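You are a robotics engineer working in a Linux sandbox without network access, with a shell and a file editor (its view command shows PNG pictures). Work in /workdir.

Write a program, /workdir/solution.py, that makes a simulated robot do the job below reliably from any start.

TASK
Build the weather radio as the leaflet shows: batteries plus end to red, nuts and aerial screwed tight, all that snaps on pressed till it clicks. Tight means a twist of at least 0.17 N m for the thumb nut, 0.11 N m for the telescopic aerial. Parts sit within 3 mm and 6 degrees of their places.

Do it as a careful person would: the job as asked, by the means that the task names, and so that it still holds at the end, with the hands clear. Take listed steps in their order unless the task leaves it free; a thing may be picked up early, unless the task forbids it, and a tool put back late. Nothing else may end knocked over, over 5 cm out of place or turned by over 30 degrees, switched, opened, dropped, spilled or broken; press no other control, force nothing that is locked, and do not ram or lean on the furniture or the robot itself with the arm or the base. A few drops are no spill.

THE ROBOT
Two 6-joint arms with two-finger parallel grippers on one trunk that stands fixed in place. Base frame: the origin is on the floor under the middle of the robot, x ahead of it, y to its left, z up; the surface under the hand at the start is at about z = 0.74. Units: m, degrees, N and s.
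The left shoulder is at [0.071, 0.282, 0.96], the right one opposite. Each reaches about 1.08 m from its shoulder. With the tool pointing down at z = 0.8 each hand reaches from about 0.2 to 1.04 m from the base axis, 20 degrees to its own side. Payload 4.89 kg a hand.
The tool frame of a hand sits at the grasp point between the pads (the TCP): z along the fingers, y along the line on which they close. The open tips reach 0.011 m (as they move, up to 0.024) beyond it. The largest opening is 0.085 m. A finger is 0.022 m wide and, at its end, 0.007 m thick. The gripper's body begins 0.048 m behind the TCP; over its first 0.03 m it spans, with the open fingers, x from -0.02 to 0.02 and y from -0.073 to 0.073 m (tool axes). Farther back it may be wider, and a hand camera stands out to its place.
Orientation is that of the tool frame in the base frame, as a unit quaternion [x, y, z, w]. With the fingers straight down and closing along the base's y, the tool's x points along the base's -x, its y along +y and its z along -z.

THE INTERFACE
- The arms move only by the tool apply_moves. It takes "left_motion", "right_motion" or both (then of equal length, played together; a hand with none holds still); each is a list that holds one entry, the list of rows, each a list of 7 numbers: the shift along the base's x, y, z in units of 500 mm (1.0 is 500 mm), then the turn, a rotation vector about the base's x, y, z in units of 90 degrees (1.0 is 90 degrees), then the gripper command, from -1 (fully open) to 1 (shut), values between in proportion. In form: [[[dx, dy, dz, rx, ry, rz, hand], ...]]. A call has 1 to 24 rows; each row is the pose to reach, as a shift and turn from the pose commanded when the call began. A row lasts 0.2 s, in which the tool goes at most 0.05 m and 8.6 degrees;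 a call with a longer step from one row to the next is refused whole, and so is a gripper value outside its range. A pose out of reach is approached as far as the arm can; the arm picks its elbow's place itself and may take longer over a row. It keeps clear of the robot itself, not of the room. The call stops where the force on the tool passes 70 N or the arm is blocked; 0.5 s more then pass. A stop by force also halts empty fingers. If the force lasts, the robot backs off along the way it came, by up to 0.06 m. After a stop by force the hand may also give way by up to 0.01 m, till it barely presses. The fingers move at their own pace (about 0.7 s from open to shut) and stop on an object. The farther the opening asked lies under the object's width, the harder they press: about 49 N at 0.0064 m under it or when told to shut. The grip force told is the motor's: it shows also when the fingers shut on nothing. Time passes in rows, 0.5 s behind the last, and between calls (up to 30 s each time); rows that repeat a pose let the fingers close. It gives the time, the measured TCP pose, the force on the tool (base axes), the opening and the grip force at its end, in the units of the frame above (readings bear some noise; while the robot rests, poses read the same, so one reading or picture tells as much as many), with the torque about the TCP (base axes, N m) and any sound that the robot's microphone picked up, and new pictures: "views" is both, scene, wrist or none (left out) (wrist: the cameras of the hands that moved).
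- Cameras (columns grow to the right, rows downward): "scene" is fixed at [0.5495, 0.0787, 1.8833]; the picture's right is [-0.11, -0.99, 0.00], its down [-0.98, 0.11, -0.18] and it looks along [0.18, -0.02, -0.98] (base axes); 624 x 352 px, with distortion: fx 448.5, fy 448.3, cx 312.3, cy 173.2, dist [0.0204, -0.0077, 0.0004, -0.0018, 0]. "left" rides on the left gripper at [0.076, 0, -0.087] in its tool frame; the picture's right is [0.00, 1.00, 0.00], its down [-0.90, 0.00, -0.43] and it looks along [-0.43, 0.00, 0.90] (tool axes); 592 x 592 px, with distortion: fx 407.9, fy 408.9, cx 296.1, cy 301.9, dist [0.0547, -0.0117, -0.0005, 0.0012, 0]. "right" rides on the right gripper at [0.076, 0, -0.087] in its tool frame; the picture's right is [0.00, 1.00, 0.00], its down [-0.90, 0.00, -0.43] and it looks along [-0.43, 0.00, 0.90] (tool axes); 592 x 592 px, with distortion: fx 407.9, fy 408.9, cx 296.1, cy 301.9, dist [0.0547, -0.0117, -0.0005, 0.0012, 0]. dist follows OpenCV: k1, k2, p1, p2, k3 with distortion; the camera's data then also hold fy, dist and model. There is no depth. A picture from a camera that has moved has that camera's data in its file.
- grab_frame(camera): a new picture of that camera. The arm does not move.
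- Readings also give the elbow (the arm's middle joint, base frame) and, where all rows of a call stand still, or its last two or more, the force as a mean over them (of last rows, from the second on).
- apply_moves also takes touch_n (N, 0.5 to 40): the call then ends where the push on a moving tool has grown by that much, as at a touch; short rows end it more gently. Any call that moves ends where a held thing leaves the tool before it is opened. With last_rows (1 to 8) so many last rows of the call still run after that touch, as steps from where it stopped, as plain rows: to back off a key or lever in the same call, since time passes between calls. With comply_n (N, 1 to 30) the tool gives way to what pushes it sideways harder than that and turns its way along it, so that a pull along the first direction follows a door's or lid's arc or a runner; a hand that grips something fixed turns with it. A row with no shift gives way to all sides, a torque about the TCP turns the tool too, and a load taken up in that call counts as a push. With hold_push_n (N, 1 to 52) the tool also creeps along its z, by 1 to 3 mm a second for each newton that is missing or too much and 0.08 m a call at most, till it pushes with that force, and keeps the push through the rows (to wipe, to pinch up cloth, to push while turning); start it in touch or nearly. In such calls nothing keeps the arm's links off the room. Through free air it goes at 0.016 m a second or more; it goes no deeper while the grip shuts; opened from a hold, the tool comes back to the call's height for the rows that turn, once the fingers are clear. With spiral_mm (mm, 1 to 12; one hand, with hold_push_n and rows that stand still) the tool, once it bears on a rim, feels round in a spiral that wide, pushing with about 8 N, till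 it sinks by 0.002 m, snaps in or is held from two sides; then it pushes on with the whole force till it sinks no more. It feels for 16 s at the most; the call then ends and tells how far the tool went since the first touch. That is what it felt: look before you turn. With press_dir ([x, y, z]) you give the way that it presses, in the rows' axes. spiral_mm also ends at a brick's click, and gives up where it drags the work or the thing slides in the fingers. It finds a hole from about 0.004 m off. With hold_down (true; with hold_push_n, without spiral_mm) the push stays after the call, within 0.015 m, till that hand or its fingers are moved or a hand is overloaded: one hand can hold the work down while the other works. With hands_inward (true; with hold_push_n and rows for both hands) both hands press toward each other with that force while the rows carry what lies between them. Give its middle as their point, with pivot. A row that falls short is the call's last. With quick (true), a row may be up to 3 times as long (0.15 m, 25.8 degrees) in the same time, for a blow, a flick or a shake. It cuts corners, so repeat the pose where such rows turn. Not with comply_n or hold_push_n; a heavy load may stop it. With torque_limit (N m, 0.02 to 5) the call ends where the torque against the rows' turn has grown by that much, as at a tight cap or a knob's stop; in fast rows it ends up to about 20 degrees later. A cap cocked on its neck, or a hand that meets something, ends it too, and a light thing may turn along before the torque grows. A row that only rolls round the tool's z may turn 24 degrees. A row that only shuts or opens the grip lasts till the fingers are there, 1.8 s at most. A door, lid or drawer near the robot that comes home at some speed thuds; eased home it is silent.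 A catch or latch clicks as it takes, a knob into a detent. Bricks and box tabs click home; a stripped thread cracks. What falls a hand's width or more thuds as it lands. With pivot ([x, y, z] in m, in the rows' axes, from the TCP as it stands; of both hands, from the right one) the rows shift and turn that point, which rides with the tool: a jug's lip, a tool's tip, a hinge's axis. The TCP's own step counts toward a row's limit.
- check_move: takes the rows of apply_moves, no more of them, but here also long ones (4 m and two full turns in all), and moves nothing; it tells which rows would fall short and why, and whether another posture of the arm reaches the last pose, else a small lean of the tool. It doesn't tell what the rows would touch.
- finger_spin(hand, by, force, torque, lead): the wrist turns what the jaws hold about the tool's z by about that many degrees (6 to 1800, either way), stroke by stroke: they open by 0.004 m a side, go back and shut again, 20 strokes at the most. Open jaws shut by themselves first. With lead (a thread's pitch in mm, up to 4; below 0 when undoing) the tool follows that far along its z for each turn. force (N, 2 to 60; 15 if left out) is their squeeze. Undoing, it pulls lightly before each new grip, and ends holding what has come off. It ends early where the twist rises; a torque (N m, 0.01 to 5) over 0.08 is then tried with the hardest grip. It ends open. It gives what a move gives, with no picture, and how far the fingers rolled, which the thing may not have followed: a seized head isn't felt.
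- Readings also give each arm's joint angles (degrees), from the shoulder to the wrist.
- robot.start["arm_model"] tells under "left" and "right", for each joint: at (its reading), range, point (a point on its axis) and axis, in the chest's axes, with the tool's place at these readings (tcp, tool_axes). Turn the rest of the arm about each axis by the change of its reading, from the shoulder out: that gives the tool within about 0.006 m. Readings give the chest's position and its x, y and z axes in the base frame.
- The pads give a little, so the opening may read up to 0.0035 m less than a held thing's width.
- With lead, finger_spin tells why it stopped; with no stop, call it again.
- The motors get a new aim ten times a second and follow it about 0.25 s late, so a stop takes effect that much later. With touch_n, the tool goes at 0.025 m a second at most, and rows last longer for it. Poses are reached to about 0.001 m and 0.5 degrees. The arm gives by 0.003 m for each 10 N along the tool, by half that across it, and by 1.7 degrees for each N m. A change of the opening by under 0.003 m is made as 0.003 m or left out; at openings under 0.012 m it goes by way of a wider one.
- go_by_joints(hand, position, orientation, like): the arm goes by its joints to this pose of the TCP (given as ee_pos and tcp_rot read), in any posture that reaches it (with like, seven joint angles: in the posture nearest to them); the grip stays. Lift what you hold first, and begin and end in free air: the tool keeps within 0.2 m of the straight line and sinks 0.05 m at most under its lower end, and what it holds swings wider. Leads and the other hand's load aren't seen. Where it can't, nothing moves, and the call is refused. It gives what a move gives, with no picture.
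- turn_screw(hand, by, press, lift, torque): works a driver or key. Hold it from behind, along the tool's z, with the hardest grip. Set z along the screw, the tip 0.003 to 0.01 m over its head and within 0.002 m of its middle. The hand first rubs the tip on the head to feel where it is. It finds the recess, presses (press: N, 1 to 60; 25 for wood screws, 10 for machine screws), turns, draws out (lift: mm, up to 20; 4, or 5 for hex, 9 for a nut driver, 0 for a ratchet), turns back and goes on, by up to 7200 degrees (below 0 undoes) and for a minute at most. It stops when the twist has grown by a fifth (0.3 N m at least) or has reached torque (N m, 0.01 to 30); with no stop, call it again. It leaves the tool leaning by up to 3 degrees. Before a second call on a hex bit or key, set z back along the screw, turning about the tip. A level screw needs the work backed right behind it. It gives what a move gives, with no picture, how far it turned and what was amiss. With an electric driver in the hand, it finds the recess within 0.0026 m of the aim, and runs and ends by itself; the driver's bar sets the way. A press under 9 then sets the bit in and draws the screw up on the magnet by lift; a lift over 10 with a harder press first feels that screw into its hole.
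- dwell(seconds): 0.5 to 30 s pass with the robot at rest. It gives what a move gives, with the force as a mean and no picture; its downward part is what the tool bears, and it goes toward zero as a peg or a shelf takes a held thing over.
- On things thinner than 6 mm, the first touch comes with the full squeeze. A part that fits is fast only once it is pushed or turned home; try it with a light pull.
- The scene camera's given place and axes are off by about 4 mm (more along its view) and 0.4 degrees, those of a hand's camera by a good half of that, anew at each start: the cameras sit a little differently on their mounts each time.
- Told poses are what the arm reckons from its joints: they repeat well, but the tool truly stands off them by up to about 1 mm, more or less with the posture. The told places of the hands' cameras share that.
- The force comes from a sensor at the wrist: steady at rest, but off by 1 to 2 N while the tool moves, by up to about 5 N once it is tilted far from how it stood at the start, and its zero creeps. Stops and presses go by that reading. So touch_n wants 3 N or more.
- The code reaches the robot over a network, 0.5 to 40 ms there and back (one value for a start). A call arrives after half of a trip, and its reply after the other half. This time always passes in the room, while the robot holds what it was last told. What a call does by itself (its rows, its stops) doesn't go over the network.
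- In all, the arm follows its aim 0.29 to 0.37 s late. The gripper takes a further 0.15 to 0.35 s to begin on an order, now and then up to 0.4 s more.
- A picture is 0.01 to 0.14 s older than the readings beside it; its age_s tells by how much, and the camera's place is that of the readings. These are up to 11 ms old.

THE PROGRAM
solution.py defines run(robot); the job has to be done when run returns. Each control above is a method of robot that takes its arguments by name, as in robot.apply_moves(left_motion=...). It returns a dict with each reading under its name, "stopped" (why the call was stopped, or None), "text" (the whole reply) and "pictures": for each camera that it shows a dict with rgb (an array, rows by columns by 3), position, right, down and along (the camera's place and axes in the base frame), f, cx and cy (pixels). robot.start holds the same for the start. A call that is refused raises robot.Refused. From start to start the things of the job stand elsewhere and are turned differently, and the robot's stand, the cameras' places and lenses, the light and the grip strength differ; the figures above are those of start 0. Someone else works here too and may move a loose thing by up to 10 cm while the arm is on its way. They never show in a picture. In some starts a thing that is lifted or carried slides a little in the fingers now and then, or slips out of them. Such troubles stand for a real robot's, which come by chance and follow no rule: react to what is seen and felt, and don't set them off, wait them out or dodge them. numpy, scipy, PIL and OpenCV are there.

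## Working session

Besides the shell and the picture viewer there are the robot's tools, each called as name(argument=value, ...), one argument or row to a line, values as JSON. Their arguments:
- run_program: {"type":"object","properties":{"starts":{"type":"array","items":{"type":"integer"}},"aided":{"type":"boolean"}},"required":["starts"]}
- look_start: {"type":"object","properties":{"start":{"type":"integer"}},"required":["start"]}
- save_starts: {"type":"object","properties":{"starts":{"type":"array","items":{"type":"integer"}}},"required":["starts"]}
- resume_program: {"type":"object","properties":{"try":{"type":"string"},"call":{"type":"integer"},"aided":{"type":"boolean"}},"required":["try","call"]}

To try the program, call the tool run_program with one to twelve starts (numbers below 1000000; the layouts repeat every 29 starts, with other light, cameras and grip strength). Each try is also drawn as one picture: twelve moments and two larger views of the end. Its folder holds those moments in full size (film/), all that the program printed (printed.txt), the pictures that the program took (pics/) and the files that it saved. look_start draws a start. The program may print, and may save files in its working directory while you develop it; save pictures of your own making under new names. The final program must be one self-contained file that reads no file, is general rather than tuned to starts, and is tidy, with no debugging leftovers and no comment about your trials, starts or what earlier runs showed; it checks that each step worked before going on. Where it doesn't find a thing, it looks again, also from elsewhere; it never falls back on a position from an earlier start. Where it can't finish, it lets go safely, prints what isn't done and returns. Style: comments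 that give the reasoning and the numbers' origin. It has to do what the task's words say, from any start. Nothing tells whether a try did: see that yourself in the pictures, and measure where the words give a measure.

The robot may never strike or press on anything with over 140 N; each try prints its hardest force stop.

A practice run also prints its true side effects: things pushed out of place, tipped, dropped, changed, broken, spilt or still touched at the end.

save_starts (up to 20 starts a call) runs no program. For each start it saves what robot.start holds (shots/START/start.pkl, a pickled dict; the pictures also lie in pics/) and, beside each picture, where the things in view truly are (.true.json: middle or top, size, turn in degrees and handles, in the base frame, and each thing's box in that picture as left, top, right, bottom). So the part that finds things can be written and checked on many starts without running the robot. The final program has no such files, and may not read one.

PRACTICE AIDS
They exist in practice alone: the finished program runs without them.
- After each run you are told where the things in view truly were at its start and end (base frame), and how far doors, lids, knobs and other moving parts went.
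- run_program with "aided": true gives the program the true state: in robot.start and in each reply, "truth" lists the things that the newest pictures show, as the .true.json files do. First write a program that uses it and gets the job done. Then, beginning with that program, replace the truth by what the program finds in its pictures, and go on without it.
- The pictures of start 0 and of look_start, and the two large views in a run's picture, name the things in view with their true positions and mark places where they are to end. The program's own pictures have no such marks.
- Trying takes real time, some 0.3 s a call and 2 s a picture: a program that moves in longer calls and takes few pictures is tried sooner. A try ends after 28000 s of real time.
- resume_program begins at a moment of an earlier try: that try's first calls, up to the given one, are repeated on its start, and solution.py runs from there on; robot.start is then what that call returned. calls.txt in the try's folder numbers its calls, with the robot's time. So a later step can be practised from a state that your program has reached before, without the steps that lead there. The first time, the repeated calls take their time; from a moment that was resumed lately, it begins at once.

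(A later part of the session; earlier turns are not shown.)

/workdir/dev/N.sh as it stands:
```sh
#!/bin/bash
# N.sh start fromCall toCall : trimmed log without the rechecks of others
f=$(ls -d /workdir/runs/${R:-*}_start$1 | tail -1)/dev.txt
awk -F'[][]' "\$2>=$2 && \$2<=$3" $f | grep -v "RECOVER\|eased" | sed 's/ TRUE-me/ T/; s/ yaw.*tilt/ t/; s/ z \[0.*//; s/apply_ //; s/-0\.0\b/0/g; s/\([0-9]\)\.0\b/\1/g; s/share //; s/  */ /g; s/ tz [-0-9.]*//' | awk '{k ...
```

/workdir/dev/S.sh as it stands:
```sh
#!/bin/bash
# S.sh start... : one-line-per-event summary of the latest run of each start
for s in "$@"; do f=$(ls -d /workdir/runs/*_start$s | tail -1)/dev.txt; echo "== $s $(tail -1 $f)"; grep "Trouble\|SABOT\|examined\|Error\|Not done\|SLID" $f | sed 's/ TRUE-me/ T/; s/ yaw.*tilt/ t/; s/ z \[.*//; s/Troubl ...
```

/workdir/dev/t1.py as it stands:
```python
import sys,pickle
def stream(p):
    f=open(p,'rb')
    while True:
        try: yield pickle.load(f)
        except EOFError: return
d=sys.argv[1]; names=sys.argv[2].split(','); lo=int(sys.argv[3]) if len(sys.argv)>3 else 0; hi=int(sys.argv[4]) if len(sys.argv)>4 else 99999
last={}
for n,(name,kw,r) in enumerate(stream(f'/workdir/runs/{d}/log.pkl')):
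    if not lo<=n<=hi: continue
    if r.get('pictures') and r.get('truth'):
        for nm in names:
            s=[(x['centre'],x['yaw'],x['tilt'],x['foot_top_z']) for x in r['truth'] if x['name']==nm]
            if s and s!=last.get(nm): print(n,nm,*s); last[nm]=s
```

run_program(
  starts=[238,239,240,241,242,243,244,245,246,247,248,249],
  aided=true,
)

```text
start 238: the program ran to its end; ended at 1791 s after 800 calls; force stops 0; side effects: none; picture: runs/040_start238/film.png
truly, at the start (base frame, m): radio chassis middle [0.865, 0.095, 0.769], turned -90.0 degrees; loudspeaker middle [1.022, -0.179, 0.756], turned -16.0 degrees; dynamo middle [0.787, -0.193, 0.766], turned -145.0 degrees; tuner board middle [0.796, 0.378, 0.76], turned -104.0 degrees; radio panel middle [0.955, 0.378, 0.754], turned -79.0 degrees; ferrite rod middle [0.817, -0.302, 0.748], turned -2.0 degrees; radio battery middle [0.949, -0.188, 0.753], turned -69.0 degrees; radio battery middle [0.876, -0.137, 0.758], turned 1.0 degrees; radio battery middle [1.011, -0.278, 0.753], turned -159.0 degrees; battery lid middle [1.022, -0.034, 0.752], turned 171.0 degrees; thumb nut middle [0.74, 0.109, 0.748], turned -132.0 degrees; thumb nut middle [0.744, 0.043, 0.748], turned 138.0 degrees; telescopic aerial middle [0.689, -0.273, 0.815], turned -88.0 degrees; small knob middle [0.689, 0.263, 0.749], turned 2.0 degrees; small knob middle [0.694, -0.035, 0.749], turned -155.0 degrees; tuning knob middle [0.665, 0.107, 0.749], turned 40.0 degrees
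truly, at the end (base frame, m): radio chassis middle [0.82, 0.078, 0.769], turned -87.0 degrees; radio panel middle [0.818, 0.117, 0.796], turned -87.0 degrees; battery lid middle [0.826, -0.023, 0.789], turned 93.0 degrees; thumb nut middle [0.81, 0.032, 0.794], turned -128.0 degrees; thumb nut middle [0.802, 0.199, 0.794], turned 143.0 degrees; telescopic aerial middle [0.875, 0.203, 0.853], turned -108.0 degrees; small knob middle [0.77, 0.17, 0.796], turned 38.0 degrees; small knob middle [0.772, 0.127, 0.796], turned -166.0 degrees; tuning knob middle [0.774, 0.078, 0.796], turned -16.0 degrees; winding crank middle [0.857, 0.05, 0.802], turned -87.0 degrees; lamp dome middle [0.765, 0.03, 0.799], turned -115.0 degrees; check valve middle [0.73, -0.575, 0.751], turned -90.0 degrees
The radio is built.

start 239: the program ran to its end; ended at 1552 s after 625 calls; force stops 0; side effects: none; picture: runs/040_start239/film.png
truly, at the start (base frame, m): radio chassis middle [0.848, 0.047, 0.769], turned -90.0 degrees; loudspeaker middle [0.713, -0.146, 0.756], turned -115.0 degrees; dynamo middle [0.721, -0.346, 0.766], turned 118.0 degrees; tuner board middle [0.73, 0.37, 0.76], turned -79.0 degrees; radio panel middle [0.887, 0.314, 0.754], turned 98.0 degrees; ferrite rod middle [0.859, -0.147, 0.748], turned 163.0 degrees; radio battery middle [0.84, -0.214, 0.758], turned 0.0 degrees; radio battery middle [0.797, -0.391, 0.753], turned 0.0 degrees; radio battery middle [0.976, 0.078, 0.753], turned -177.0 degrees; battery lid middle [0.952, -0.276, 0.752], turned 7.0 degrees; thumb nut middle [0.599, -0.121, 0.748], turned -73.0 degrees; thumb nut middle [0.758, -0.216, 0.748], turned -161.0 degrees; telescopic aerial middle [0.639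, -0.353, 0.815], turned -88.0 degrees; small knob middle [0.635, 0.385, 0.749], turned 167.0 degrees; small knob middle [0.733, 0.038, 0.749], turned -126.0 degrees; tuning knob middle [0.627, 0.105, 0.749], turned -121.0 degrees
truly, at the end (base frame, m): radio chassis middle [0.823, 0.047, 0.769], turned -92.0 degrees; radio panel middle [0.824, 0.086, 0.796], turned -92.0 degrees; battery lid middle [0.821, -0.055, 0.789], turned 89.0 degrees; thumb nut middle [0.816, 0.169, 0.794], turned -43.0 degrees; thumb nut middle [0.809, 0.002, 0.794], turned -146.0 degrees; telescopic aerial middle [0.889, 0.167, 0.853], turned -130.0 degrees; small knob middle [0.779, 0.1, 0.796], turned 105.0 degrees; small knob middle [0.78, 0.143, 0.796], turned -82.0 degrees; tuning knob middle [0.777, 0.05, 0.796], turned 177.0 degrees; winding crank middle [0.858, 0.015, 0.802], turned -91.0 degrees; lamp dome middle [0.763, 0.004, 0.799], turned -4.0 degrees; parts rest middle [0.638, -0.295, 0.75], turned -88.0 degrees; check valve middle [0.68, -0.675, 0.751], turned -90.0 degrees; pump knob middle [0.76, -0.58, 0.754], turned -90.0 degrees
The radio is built.

start 240: the program ran to its end; ended at 1642 s after 662 calls; force stops 0; side effects: none; picture: runs/040_start240/film.png
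truly, at the start (base frame, m): radio chassis middle [0.815, -0.105, 0.769], turned -90.0 degrees; loudspeaker middle [0.608, -0.5, 0.756], turned -65.0 degrees; dynamo middle [0.73, -0.3, 0.766], turned 86.0 degrees; tuner board middle [0.709, 0.138, 0.76], turned -57.0 degrees; radio panel middle [0.909, 0.252, 0.754], turned -1.0 degrees; ferrite rod middle [0.632, -0.232, 0.748], turned -44.0 degrees; radio battery middle [0.709, -0.469, 0.753], turned -177.0 degrees; radio battery middle [0.768, -0.306, 0.753], turned 96.0 degrees; radio battery middle [0.757, -0.354, 0.755], turned 33.0 degrees; battery lid middle [1.098, -0.417, 0.752], turned -123.0 degrees; thumb nut middle [0.94, -0.101, 0.748], turned 57.0 degrees; thumb nut middle [0.65, -0.089, 0.748], turned 59.0 degrees; telescopic aerial middle [0.641, -0.413, 0.815], turned -92.0 degrees; small knob middle [0.621, 0.075, 0.749], turned -165.0 degrees; small knob middle [0.97, -0.05, 0.749], turned 88.0 degrees; tuning knob middle [0.898, 0.102, 0.749], turned 150.0 degrees
truly, at the end (base frame, m): radio chassis middle [0.811, -0.086, 0.769], turned -80.0 degrees; radio panel middle [0.804, -0.047, 0.796], turned -80.0 degrees; battery lid middle [0.829, -0.186, 0.789], turned -80.0 degrees; thumb nut middle [0.806, -0.133, 0.794], turned 24.0 degrees; thumb nut middle [0.778, 0.032, 0.794], turned 42.0 degrees; telescopic aerial middle [0.85, 0.045, 0.853], turned 163.0 degrees; small knob middle [0.749, 0.0, 0.796], turned -108.0 degrees; small knob middle [0.756, -0.043, 0.796], turned 8.0 degrees; tuning knob middle [0.765, -0.092, 0.796], turned 98.0 degrees; winding crank middle [0.852, -0.109, 0.802], turned -80.0 degrees; lamp dome middle [0.762, -0.14, 0.799], turned 138.0 degrees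; parts rest middle [0.643, -0.355, 0.75], turned -92.0 degrees
The radio is built.

start 241: the program ran to its end; ended at 1709 s after 692 calls; force stops 0; side effects: none; picture: runs/040_start241/film.png
truly, at the start (base frame, m): radio chassis middle [0.939, 0.035, 0.769], turned -84.0 degrees; loudspeaker middle [0.776, -0.161, 0.756], turned -7.0 degrees; dynamo middle [0.812, -0.348, 0.766], turned 41.0 degrees; tuner board middle [0.745, 0.227, 0.76], turned -100.0 degrees; radio panel middle [0.941, 0.332, 0.754], turned 65.0 degrees; ferrite rod middle [0.792, -0.272, 0.748], turned -167.0 degrees; radio battery middle [0.937, -0.346, 0.753], turned -138.0 degrees; radio battery middle [0.885, -0.208, 0.758], turned -1.0 degrees; radio battery middle [0.7, -0.148, 0.753], turned 55.0 degrees; battery lid middle [1.093, -0.304, 0.752], turned 55.0 degrees; thumb nut middle [0.802, 0.058, 0.748], turned -66.0 degrees; thumb nut middle [0.68, -0.429, 0.748], turned -87.0 degrees; telescopic aerial middle [0.677, -0.345, 0.815], turned -104.0 degrees; small knob middle [0.815, 0.13, 0.749], turned 107.0 degrees; small knob middle [0.68, 0.163, 0.749], turned 82.0 degrees; tuning knob middle [0.79, -0.034, 0.749], turned -86.0 degrees
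truly, at the end (base frame, m): radio chassis middle [0.82, 0.054, 0.769], turned -84.0 degrees; radio panel middle [0.816, 0.092, 0.796], turned -84.0 degrees; battery lid middle [0.831, -0.047, 0.789], turned 96.0 degrees; thumb nut middle [0.796, 0.174, 0.794], turned -92.0 degrees; thumb nut middle [0.812, 0.007, 0.794], turned -95.0 degrees; telescopic aerial middle [0.869, 0.181, 0.853], turned 129.0 degrees; small knob middle [0.765, 0.143, 0.796], turned 158.0 degrees; small knob middle [0.769, 0.1, 0.796], turned 58.0 degrees; tuning knob middle [0.774, 0.05, 0.796], turned -37.0 degrees; winding crank middle [0.86, 0.026, 0.802], turned -82.0 degrees; lamp dome middle [0.767, 0.003, 0.799], turned 40.0 degrees; parts rest middle [0.691, -0.289, 0.75], turned -104.0 degrees
The radio is built.

start 242: the program ran to its end; ended at 1547 s after 606 calls; force stops 0; side effects: none; picture: runs/040_start242/film.png
truly, at the start (base frame, m): radio chassis middle [0.815, 0.095, 0.769], turned -90.0 degrees; loudspeaker middle [0.747, -0.115, 0.756], turned -115.0 degrees; dynamo middle [0.748, -0.243, 0.766], turned 120.0 degrees; tuner board middle [0.62, 0.215, 0.76], turned 91.0 degrees; radio panel middle [0.884, 0.358, 0.754], turned 3.0 degrees; ferrite rod middle [0.697, -0.326, 0.748], turned 15.0 degrees; radio battery middle [0.976, -0.076, 0.753], turned -24.0 degrees; radio battery middle [0.945, 0.082, 0.753], turned 128.0 degrees; radio battery middle [0.867, -0.297, 0.753], turned -134.0 degrees; battery lid middle [0.984, -0.232, 0.752], turned -31.0 degrees; thumb nut middle [0.696, 0.247, 0.748], turned -71.0 degrees; thumb nut middle [0.652, -0.077, 0.748], turned 19.0 degrees; telescopic aerial middle [0.663, -0.248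, 0.815], turned -83.0 degrees; small knob middle [0.712, 0.322, 0.749], turned 128.0 degrees; small knob middle [0.633, 0.025, 0.749], turned 148.0 degrees; tuning knob middle [0.678, 0.085, 0.749], turned 16.0 degrees
truly, at the end (base frame, m): radio chassis middle [0.816, 0.096, 0.769], turned -90.0 degrees; radio panel middle [0.816, 0.136, 0.796], turned -90.0 degrees; battery lid middle [0.815, -0.005, 0.789], turned -91.0 degrees; thumb nut middle [0.805, 0.219, 0.794], turned -75.0 degrees; thumb nut middle [0.802, 0.052, 0.794], turned -8.0 degrees; telescopic aerial middle [0.878, 0.218, 0.853], turned -108.0 degrees; small knob middle [0.771, 0.192, 0.796], turned 157.0 degrees; small knob middle [0.77, 0.149, 0.796], turned 133.0 degrees; tuning knob middle [0.77, 0.099, 0.796], turned -49.0 degrees; winding crank middle [0.851, 0.066, 0.802], turned -89.0 degrees; lamp dome middle [0.758, 0.052, 0.799], turned -146.0 degrees; check valve middle [0.68, -0.575, 0.751], turned -90.0 degrees; pump knob middle [0.76, -0.48, 0.754], turned -90.0 degrees; gasket middle [0.675, -0.675, 0.757], turned -90.0 degrees
The radio is built.

start 243: the program ran to its end; ended at 1587 s after 624 calls; force stops 0; side effects: none; picture: runs/040_start243/film.png
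truly, at the start (base frame, m): radio chassis middle [0.917, -0.029, 0.769], turned 91.0 degrees; loudspeaker middle [0.739, -0.111, 0.756], turned 171.0 degrees; dynamo middle [0.912, -0.232, 0.766], turned -68.0 degrees; tuner board middle [0.728, 0.37, 0.76], turned -78.0 degrees; radio panel middle [0.888, 0.284, 0.754], turned 0.0 degrees; ferrite rod middle [0.761, -0.464, 0.748], turned -153.0 degrees; radio battery middle [0.677, -0.131, 0.753], turned -88.0 degrees; radio battery middle [0.765, -0.278, 0.755], turned 158.0 degrees; radio battery middle [0.731, -0.386, 0.753], turned -96.0 degrees; battery lid middle [0.999, -0.367, 0.752], turned -63.0 degrees; thumb nut middle [0.731, -0.451, 0.748], turned 136.0 degrees; thumb nut middle [0.628, -0.083, 0.748], turned -92.0 degrees; telescopic aerial middle [0.652, -0.346, 0.815], turned -78.0 degrees; small knob middle [0.615, 0.123, 0.749], turned -20.0 degrees; small knob middle [0.726, 0.2, 0.749], turned -176.0 degrees; tuning knob middle [0.672, 0.127, 0.749], turned 133.0 degrees
truly, at the end (base frame, m): radio chassis middle [0.809, 0.021, 0.769], turned 90.0 degrees; radio panel middle [0.809, -0.017, 0.796], turned 90.0 degrees; battery lid middle [0.808, 0.123, 0.789], turned -90.0 degrees; thumb nut middle [0.821, -0.101, 0.794], turned 126.0 degrees; thumb nut middle [0.822, 0.066, 0.794], turned -91.0 degrees; telescopic aerial middle [0.748, -0.101, 0.853], turned -88.0 degrees; small knob middle [0.855, -0.074, 0.796], turned -21.0 degrees; small knob middle [0.855, -0.031, 0.796], turned 154.0 degrees; tuning knob middle [0.854, 0.019, 0.796], turned 73.0 degrees; winding crank middle [0.772, 0.052, 0.802], turned 90.0 degrees; lamp dome middle [0.866, 0.067, 0.799], turned 87.0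 degrees; parts rest middle [0.64, -0.289, 0.75], turned -78.0 degrees; check valve middle [0.68, -0.675, 0.751], turned -90.0 degrees; pump knob middle [0.76, -0.58, 0.754], turned -90.0 degrees
The radio is built.

start 244: the program ran to its end; ended at 1523 s after 612 calls; force stops 0; side effects: none; picture: runs/040_start244/film.png
truly, at the start (base frame, m): radio chassis middle [0.815, -0.005, 0.769], turned -90.0 degrees; loudspeaker middle [0.747, -0.384, 0.756], turned 178.0 degrees; dynamo middle [0.96, -0.095, 0.766], turned 16.0 degrees; tuner board middle [0.721, 0.329, 0.76], turned 147.0 degrees; radio panel middle [0.895, 0.331, 0.754], turned 82.0 degrees; ferrite rod middle [0.651, -0.402, 0.748], turned -39.0 degrees; radio battery middle [0.918, -0.437, 0.753], turned 64.0 degrees; radio battery middle [0.95, 0.043, 0.753], turned 33.0 degrees; radio battery middle [0.73, -0.236, 0.753], turned -132.0 degrees; battery lid middle [0.998, -0.275, 0.752], turned 25.0 degrees; thumb nut middle [0.654, -0.073, 0.748], turned 119.0 degrees; thumb nut middle [0.721, 0.178, 0.748], turned 77.0 degrees; telescopic aerial middle [0.651, -0.31, 0.815], turned -91.0 degrees; small knob middle [0.653, 0.136, 0.749], turned 43.0 degrees; small knob middle [0.656, -0.013, 0.749], turned 33.0 degrees; tuning knob middle [0.698, 0.08, 0.749], turned 72.0 degrees
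truly, at the end (base frame, m): radio chassis middle [0.813, -0.007, 0.769], turned -91.0 degrees; radio panel middle [0.814, 0.032, 0.796], turned -91.0 degrees; battery lid middle [0.811, -0.108, 0.789], turned 88.0 degrees; thumb nut middle [0.799, -0.051, 0.794], turned 107.0 degrees; thumb nut middle [0.805, 0.116, 0.794], turned 76.0 degrees; telescopic aerial middle [0.878, 0.114, 0.853], turned -102.0 degrees; small knob middle [0.77, 0.089, 0.796], turned 87.0 degrees; small knob middle [0.768, 0.046, 0.796], turned 17.0 degrees; tuning knob middle [0.767, -0.004, 0.796], turned 10.0 degrees; winding crank middle [0.848, -0.039, 0.802], turned -92.0 degrees; lamp dome middle [0.754, -0.05, 0.799], turned -140.0 degrees; parts rest middle [0.652, -0.252, 0.75], turned -91.0 degrees; check valve middle [0.68, -0.675, 0.751], turned -90.0 degrees; pump knob middle [0.76, -0.58, 0.754], turned -90.0 degrees
The radio is built.

start 245: the program ran to its end; ended at 1543 s after 642 calls; force stops 0; side effects: none; picture: runs/040_start245/film.png
truly, at the start (base frame, m): radio chassis middle [0.841, 0.071, 0.769], turned 2.0 degrees; loudspeaker middle [0.734, -0.22, 0.756], turned 52.0 degrees; dynamo middle [0.736, -0.321, 0.766], turned -145.0 degrees; tuner board middle [0.711, 0.307, 0.76], turned -86.0 degrees; radio panel middle [0.889, 0.322, 0.754], turned -97.0 degrees; ferrite rod middle [0.629, -0.041, 0.748], turned -3.0 degrees; radio battery middle [0.839, -0.234, 0.758], turned 4.0 degrees; radio battery middle [0.71, -0.444, 0.753], turned 19.0 degrees; radio battery middle [0.957, -0.099, 0.753], turned -55.0 degrees; battery lid middle [1.001, -0.302, 0.752], turned -84.0 degrees; thumb nut middle [0.637, 0.041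, 0.748], turned -52.0 degrees; thumb nut middle [0.696, -0.108, 0.748], turned -142.0 degrees; telescopic aerial middle [0.636, -0.302, 0.815], turned -96.0 degrees; small knob middle [0.73, 0.196, 0.749], turned 41.0 degrees; small knob middle [0.753, -0.099, 0.749], turned -103.0 degrees; tuning knob middle [0.885, -0.058, 0.749], turned -41.0 degrees
truly, at the end (base frame, m): radio chassis middle [0.774, 0.089, 0.769], turned 2.0 degrees; radio panel middle [0.735, 0.088, 0.796], turned 2.0 degrees; battery lid middle [0.875, 0.093, 0.789], turned 2.0 degrees; thumb nut middle [0.652, 0.075, 0.794], turned -12.0 degrees; thumb nut middle [0.819, 0.078, 0.794], turned -117.0 degrees; telescopic aerial middle [0.65, 0.148, 0.853], turned -101.0 degrees; small knob middle [0.68, 0.04, 0.796], turned 74.0 degrees; small knob middle [0.723, 0.042, 0.796], turned -88.0 degrees; tuning knob middle [0.773, 0.044, 0.796], turned -55.0 degrees; winding crank middle [0.804, 0.126, 0.802], turned 1.0 degrees; lamp dome middle [0.82, 0.032, 0.799], turned 81.0 degrees; parts rest middle [0.642, -0.244, 0.75], turned -96.0 degrees; check valve middle [0.68, -0.675, 0.751], turned -90.0 degrees; pump knob middle [0.76, -0.58, 0.754], turned -90.0 degrees
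The radio is built.

start 246: the program ran to its end; ended at 2342 s after 996 calls; force stops 0; side effects: none; picture: runs/040_start246/film.png
truly, at the start (base frame, m): radio chassis middle [0.898, -0.03, 0.769], turned -92.0 degrees; loudspeaker middle [0.752, -0.103, 0.756], turned -81.0 degrees; dynamo middle [0.788, -0.376, 0.766], turned 105.0 degrees; tuner board middle [0.76, 0.288, 0.76], turned 90.0 degrees; radio panel middle [0.952, 0.295, 0.754], turned -74.0 degrees; ferrite rod middle [0.771, -0.292, 0.748], turned 5.0 degrees; radio battery middle [1.021, 0.037, 0.753], turned -76.0 degrees; radio battery middle [0.925, -0.319, 0.758], turned -83.0 degrees; radio battery middle [0.861, -0.433, 0.753], turned -152.0 degrees; battery lid middle [1.085, -0.335, 0.752], turned 174.0 degrees; thumb nut middle [0.773, -0.033, 0.748], turned -153.0 degrees; thumb nut middle [0.714, -0.008, 0.748], turned 14.0 degrees; telescopic aerial middle [0.688, -0.317, 0.815], turned -86.0 degrees; small knob middle [0.666, 0.306, 0.749], turned -179.0 degrees; small knob middle [0.68, 0.113, 0.749], turned 21.0 degrees; tuning knob middle [0.647, 0.02, 0.749], turned -151.0 degrees
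truly, at the end (base frame, m): radio chassis middle [0.802, -0.001, 0.769], turned -95.0 degrees; radio panel middle [0.805, 0.038, 0.796], turned -94.0 degrees; battery lid middle [0.794, -0.102, 0.789], turned -94.0 degrees; thumb nut middle [0.786, -0.045, 0.794], turned 175.0 degrees; thumb nut middle [0.801, 0.121, 0.794], turned -51.0 degrees; telescopic aerial middle [0.874, 0.115, 0.853], turned -128.0 degrees; small knob middle [0.761, 0.054, 0.796], turned -167.0 degrees; small knob middle [0.764, 0.097, 0.796], turned 42.0 degrees; tuning knob middle [0.757, 0.004, 0.796], turned -124.0 degrees; winding crank middle [0.836, -0.035, 0.802], turned -93.0 degrees; lamp dome middle [0.742, -0.041, 0.799], turned -3.0 degrees; parts rest middle [0.684, -0.259, 0.75], turned -86.0 degrees
The radio is built.

start 247: the program ran to its end; ended at 1497 s after 596 calls; force stops 0; side effects: none; picture: runs/040_start247/film.png
truly, at the start (base frame, m): radio chassis middle [0.802, -0.034, 0.769], turned -94.0 degrees; loudspeaker middle [0.738, -0.267, 0.756], turned -93.0 degrees; dynamo middle [0.94, -0.245, 0.766], turned 26.0 degrees; tuner board middle [0.68, 0.347, 0.76], turned -170.0 degrees; radio panel middle [0.861, 0.24, 0.754], turned -92.0 degrees; ferrite rod middle [0.649, -0.471, 0.748], turned 46.0 degrees; radio battery middle [0.811, -0.465, 0.753], turned 15.0 degrees; radio battery middle [0.64, -0.006, 0.753], turned 110.0 degrees; radio battery middle [0.729, -0.382, 0.753], turned -78.0 degrees; battery lid middle [1.039, -0.381, 0.752], turned 5.0 degrees; thumb nut middle [0.727, 0.19, 0.748], turned -176.0 degrees; thumb nut middle [0.621, -0.071, 0.748], turned -48.0 degrees; telescopic aerial middle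 [0.636, -0.398, 0.815], turned -99.0 degrees; small knob middle [0.939, 0.1, 0.749], turned 72.0 degrees; small knob middle [0.636, -0.142, 0.749], turned 94.0 degrees; tuning knob middle [0.657, 0.256, 0.749], turned -126.0 degrees
truly, at the end (base frame, m): radio chassis middle [0.796, -0.033, 0.769], turned -95.0 degrees; radio panel middle [0.799, 0.006, 0.796], turned -95.0 degrees; battery lid middle [0.788, -0.134, 0.789], turned 86.0 degrees; thumb nut middle [0.795, 0.09, 0.794], turned -178.0 degrees; thumb nut middle [0.78, -0.077, 0.794], turned -66.0 degrees; telescopic aerial middle [0.868, 0.084, 0.853], turned 125.0 degrees; small knob middle [0.755, 0.022, 0.796], turned 41.0 degrees; small knob middle [0.758, 0.065, 0.796], turned 104.0 degrees; tuning knob middle [0.751, -0.028, 0.796], turned 156.0 degrees; winding crank middle [0.829, -0.066, 0.802], turned -94.0 degrees; lamp dome middle [0.734, -0.073, 0.799], turned 14.0 degrees; parts rest middle [0.645, -0.341, 0.75], turned -99.0 degrees
The radio is built.

start 248: the program ran to its end; ended at 1463 s after 585 calls; force stops 0; side effects: none; picture: runs/040_start248/film.png
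truly, at the start (base frame, m): radio chassis middle [0.806, -0.031, 0.769], turned -88.0 degrees; loudspeaker middle [0.958, -0.17, 0.756], turned -54.0 degrees; dynamo middle [0.683, -0.129, 0.766], turned 88.0 degrees; tuner board middle [0.659, 0.274, 0.76], turned -59.0 degrees; radio panel middle [0.884, 0.26, 0.754], turned -86.0 degrees; ferrite rod middle [0.817, -0.336, 0.754], turned -74.0 degrees; radio battery middle [0.958, -0.256, 0.753], turned -168.0 degrees; radio battery middle [0.94, -0.066, 0.753], turned -91.0 degrees; radio battery middle [0.773, -0.437, 0.753], turned 162.0 degrees; battery lid middle [0.966, -0.422, 0.752], turned -169.0 degrees; thumb nut middle [0.719, -0.278, 0.748], turned 65.0 degrees; thumb nut middle [0.699, -0.21, 0.748], turned 35.0 degrees; telescopic aerial middle [0.645, -0.413, 0.815], turned -87.0 degrees; small knob middle [0.755, 0.158, 0.749], turned -57.0 degrees; small knob middle [0.647, 0.008, 0.749], turned 64.0 degrees; tuning knob middle [0.619, -0.115, 0.749], turned -3.0 degrees
truly, at the end (base frame, m): radio chassis middle [0.804, -0.029, 0.769], turned -88.0 degrees; radio panel middle [0.802, 0.01, 0.796], turned -88.0 degrees; battery lid middle [0.809, -0.13, 0.789], turned -88.0 degrees; thumb nut middle [0.788, 0.093, 0.794], turned 84.0 degrees; thumb nut middle [0.793, -0.074, 0.794], turned 37.0 degrees; telescopic aerial middle [0.861, 0.096, 0.853], turned 138.0 degrees; small knob middle [0.756, 0.021, 0.796], turned -40.0 degrees; small knob middle [0.755, 0.064, 0.796], turned 127.0 degrees; tuning knob middle [0.758, -0.029, 0.796], turned 46.0 degrees; winding crank middle [0.841, -0.058, 0.802], turned -87.0 degrees; lamp dome middle [0.748, -0.076, 0.799], turned -101.0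 degrees; parts rest middle [0.642, -0.355, 0.75], turned -87.0 degrees
The radio is built.

start 249: the program ran to its end; ended at 753 s after 311 calls; force stops 0; side effects: rd rod on the floor; rd crank on the floor; picture: runs/040_start249/film.png
truly, at the start (base frame, m): radio chassis middle [0.858, -0.089, 0.769], turned -88.0 degrees; loudspeaker middle [0.701, -0.19, 0.756], turned 73.0 degrees; dynamo middle [0.89, -0.52, 0.766], turned 0.0 degrees; tuner board middle [0.755, 0.184, 0.76], turned -91.0 degrees; radio panel middle [0.947, 0.239, 0.754], turned 11.0 degrees; ferrite rod middle [0.729, -0.102, 0.748], turned -129.0 degrees; radio battery middle [1.015, -0.27, 0.753], turned -110.0 degrees; radio battery middle [1.033, -0.157, 0.753], turned 127.0 degrees; radio battery middle [1.014, -0.383, 0.753], turned -89.0 degrees; battery lid middle [1.073, -0.414, 0.752], turned 10.0 degrees; thumb nut middle [0.704, -0.074, 0.748], turned 136.0 degrees; thumb nut middle [0.782, -0.477, 0.748], turned -12.0 degrees; telescopic aerial middle [0.758, -0.383, 0.815], turned -89.0 degrees; small knob middle [0.688, 0.119, 0.749], turned 162.0 degrees; small knob middle [0.666, 0.2, 0.749], turned 23.0 degrees; tuning knob middle [0.73, 0.047, 0.749], turned 117.0 degrees
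truly, at the end (base frame, m): radio chassis middle [0.833, -0.048, 0.769], turned -78.0 degrees; loudspeaker middle [0.838, 0.045, 0.762], turned 173.0 degrees; dynamo middle [0.872, -0.06, 0.772], turned -168.0 degrees; tuner board middle [0.778, -0.011, 0.778], turned -78.0 degrees; radio panel middle [0.947, 0.239, 0.754], turned 11.0 degrees; ferrite rod middle [0.617, -0.327, 0.008], turned -90.0 degrees; radio battery middle [1.015, -0.27, 0.753], turned -110.0 degrees; radio battery middle [1.033, -0.157, 0.753], turned 127.0 degrees; radio battery middle [1.014, -0.383, 0.753], turned -89.0 degrees; battery lid middle [1.073, -0.414, 0.752], turned 10.0 degrees; thumb nut middle [0.704, -0.074, 0.748], turned 136.0 degrees; thumb nut middle [0.782, -0.477, 0.748], turned -12.0 degrees; telescopic aerial middle [0.758, -0.383, 0.815], turned -89.0 degrees; small knob middle [0.688, 0.119, 0.749], turned 162.0 degrees; small knob middle [0.666, 0.2, 0.749], turned 23.0 degrees; winding crank middle [0.637, -0.104, 0.014], turned 19.0 degrees
le "solution.py", line 2047, in _search
    if _S.get('nf', 0) >= 2: raise _Quit('gave up searching')
                             ^^^^^^^^^^^^^^^^^^^^^^^^^^^^^^^^
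<run_path>._Quit: gave up searching
```

```bash
cd /workdir/dev; ./S.sh 238 239 240 241 242 243 244 245 246 247 248 249 | grep -v "examined chassis\|SLID" | awk '{k=$0; sub(/^\[[0-9]*\] /,"",k); if(k!=p)print; p=k}'
```

```text
== 238 [800] END cpu 83
[279] ! battery is not where it was.
[625] ! bulb does not go into its place.
== 239 [625] END cpu 71
== 240 [662] END cpu 90
[40] examined battery 0.51 [0.768 -0.306 0.753] up [-1.0 0 0] T [0 0 0] t 101
[47] examined battery 0.54 [0.758 -0.354 0.755] up [-0.99 0.08 0.1] T [-1.0 0 0] t 135
[66] ! dynamo slipped out of the fingers.
[76] examined dynamo 0.70 [0.732 -0.301 0.766] up [0 0 1.0] T [0 0 0] t 0
[102] ! loudspeaker is not where it was.
[118] examined loudspeaker 0.60 [0.637 -0.557 0.756] up [0 0 1.0] T [-1.0 0 0] t 0
[230] ! battery is not where it was.
[240] examined battery 0.55 [0.733 -0.318 0.753] up [-1.0 0 0] T [0 0 0] t 30
== 241 [692] END cpu 83
[244] ! battery slipped out of the fingers.
[256] examined battery 0.74 [0.821 -0.183 0.753] up [-1.0 0 0] T [0 0 0] t 166
[310] ! lid slipped out of the fingers.
[322] examined lid 0.90 [1.067 -0.263 0.752] up [0 0 1.0] T [0 0 0] t 0
== 242 [606] END cpu 77
[125] ! battery slipped out of the fingers.
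[137] examined battery 0.71 [0.859 -0.275 0.753] up [-1.0 0 0] T [0 0 0] t 152
[178] ! battery is not where it was.
[270] ! lid slipped out of the fingers.
[282] examined lid 0.76 [0.987 -0.232 0.752] up [0 0 1.0] T [-1.0 -1.0 0] t 0
== 243 [624] END cpu 71
[88] ! radio is not where it was.
== 244 [612] END cpu 74
[83] ! tuner board is not where it was.
[95] examined tuner board 0.75 [0.643 0.377 0.76] up [0 0 1.0] T [0 0 0] t 0
[197] ! battery is not where it was.
[207] examined battery 0.66 [0.728 -0.395 0.753] up [-1.0 0 0] T [1.0 0 0] t 68
== 245 [642] END cpu 71
== 246 [996] END cpu 96
[38] ! thumb nut is not where it was.
[51] examined thumb nut 0.88 [0.674 0.077 0.748] up [0 0 1.0] T [0 0 0] t 0
[688] ! cap does not go into its place.
== 247 [596] END cpu 74
[55] ! dynamo slipped out of the fingers.
[67] examined dynamo 0.60 [0.832 -0.056 0.777] up [-0.06 -0.14 0.99] T [-1.0 1.0 -1.0] t 10
[251] ! lid slipped out of the fingers.
[261] examined lid 0.93 [0.968 -0.273 0.752] up [0 0 1.0] T [-1.0 1.0 0] t 0
[449] ! crank slipped out of the fingers.
[459] examined crank 0.80 [0.591 0.098 0.753] up [0 0 1.0] T [0 1.0 1.0] t 0
== 248 [585] END cpu 65
[40] examined bulb 0.71 [0.624 -0.188 0.747] up [-1.0 0 0] 
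== 249 [311] END cpu 88
[96] ! dynamo is not where it was.
[108] examined dynamo 0.74 [0.798 -0.554 0.766] up [0 0 1.0] T [0 0 0] t 0
[174] ! ferrite rod is not where it was.
[184] examined ferrite rod 0.20 [0.769 -0.094 0.756] up [-0.88 0.42 0.23] T [-152.0 -233.0 -748.0] t 0
[191] examined ferrite rod 0.29 [0.768 -0.091 0.781] up [-0.99 0.1 0.08] T [-151.0 -236.0 -773.0] t 0
[198] examined ferrite rod 0.34 [0.768 -0.091 0.781] up [-1.0 0 0.06] T [-151.0 -236.0 -773.0] t 0
[249] Trouble: no ferrite rod was found.
[260] examined ferrite rod 0.14 [0.778 -0.148 0.758] up [-0.96 0.27 -0.07] T [-161.0 -179.0 -750.0] t 0
[311] Trouble: no ferrite rod was found.
```

```bash
cd /workdir/dev; python t1.py 040_start249 "ferrite rod,winding crank,radio chassis" 0 330 | sed 's/0\././g' | cut -c1-100; ./N.sh 249 30 130 | grep -v "find\|gripped\|sight" | cut -c1-120 | head -50
```

```text
0 ferrite rod ([.729, -.102, .748], -129.0, 0, [.74, .756])
0 radio chassis ([.858, -.089, .769], -88.0, 0, [.74, .798])
73 ferrite rod ([.729, -.102, .748], -129.0, 1, [.74, .756])
78 ferrite rod ([.618, -.24, .778], -9.0, 1, [.77, .786])
84 ferrite rod ([.617, -.327, .008], -9.0, 0, [.0, .016])
92 radio chassis ([.833, -.048, .769], -78.0, 0, [.74, .798])
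[33] STEP 0 dynamo cpu 33 t 76
[33] take tuning knob l lean 0 w 34 open 56 cost 0 at [0.73 0.047 0.766]
[35] refit tuning knob 1 0.94 [-0.8 0.1 0][0 0 0] T [1 0 1] t 0
[37] refit tuning knob 2 0.92 [-0.1 0 0][0 0 0] T [1 0 1] t 0
[41] put_down l lean 0 w 34 open 56 cost 0 at [0.673 0.278 0.766]
[47] l {'touch_': 4} at [672.3 277.9 766.7] F [0.1 -0.8 1.2] w 0.0339 | touch
[49] take crank l lean 0 w 44 open 66 cost 0.1 at [0.907 0.1 0.764]
[51] refit crank 1 0.89 [0.5 0 0][0 0 -0.2] 
[53] refit crank 2 0.89 [0 -0.1 0][0 0 0.1] 
[57] put_down l lean 0 w 44 open 66 cost 0 at [0.634 0.052 0.764]
[63] l {'touch_': 4} at [634.1 53.2 764.3] F [0.2 -1.1 0.3] w 0.0441 | touch
[64] l {} at [634 53.2 764.3] F [0 -0.8 0.2] w 0.0657 | heard: thud
[65] take ferrite rod r lean 0 w 66 open 85 cost 0.4 at [0.729 -0.102 0.76]
[68] refit ferrite rod 1 0.80 [-0.1 -0.4 0][0 0 -0.3] T [0 0 0] t 0
[70] refit ferrite rod 2 0.80 [-0.1 0 0][0 0 0] T [0 0 0] t 0
[74] put_down r lean 0 w 66 open 85 cost 0.4 at [0.617 -0.24 0.76]
[81] r {} at [616.5 -240.5 756.9] F [0.5 -0.1 0.8] w 0.0852 | heard: thud, thud
[82] take chassis r lean 0 w 3 open 25 cost 0 at [0.841 -0.228 0.791]
[84] refit chassis 1 0.68 [-0.2 -0.4 0][0 0 0.1] 
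[86] refit chassis 2 0.63 [0.1 0.2 0][0 0 -0.1] 
[92] refit chassis 1 0.67 [-0.2 1.2 0][0 0 0] 
[92] take dynamo r lean 0 w 40 open 62 cost 0 at [0.89 -0.521 0.772]
[94] refit dynamo 1 0.83 [0.3 0.1 0][0 0 0] T [0 0 -1] t 0
[96] refit dynamo 2 0.46 [0 0 0][0 0 0] T [-92 -34 0] t 0
[96] Trouble: the dynamo is not where it was.
[98] SEARCH dynamo
[108] examined dynamo 0.74 [0.798 -0.554 0.766] up [0 0 1] T [0 0 0] t 0
[108] take dynamo r lean 15 w 40 open 62 cost 0.3 at [0.801 -0.554 0.774]
[110] refit dynamo 1 0.84 [-0.4 0 0][0 0 -0.1] T [0 0 0] t 0
[112] refit dynamo 2 0.82 [0 0.1 0][0 0 0] T [0 0 0] t 0
[116] insert dynamo r lean 15 w 40 open 48 cost 0.5 at [0.87 -0.06 0.779]
[121] refit chassis 1 0.76 [0.2 -0.6 0.1][0 0 -0.1] 
[124] r {'touch_': 4} at [870.7 -60.8 780.4] F [-0.3 -0.1 0.3] w 0.0399 | touch
[125] r {'hold_p': 6} at [871.2 -60.7 780.3] F [1.3 -0.3 5.2] w 0.0399 | 
[127] lowered True [0 0.1 1.2][-0.3 -0.2 -0.1] F [0.4 0 -1.2] []
[130] refit chassis 1 0.69 [0.2 -0.1 0][0 0 0.1] 
[130] inspect dynamo 0.87 [0 -0.3 0.7][0.5 -0.6 -0.2] T [-1 1 0] t 0
[130] STEP 1 loudspeaker cpu 48 t 279
[130] take loudspeaker r lean 0 w 54 open 76 cost 0 at [0.701 -0.19 0.778]
```

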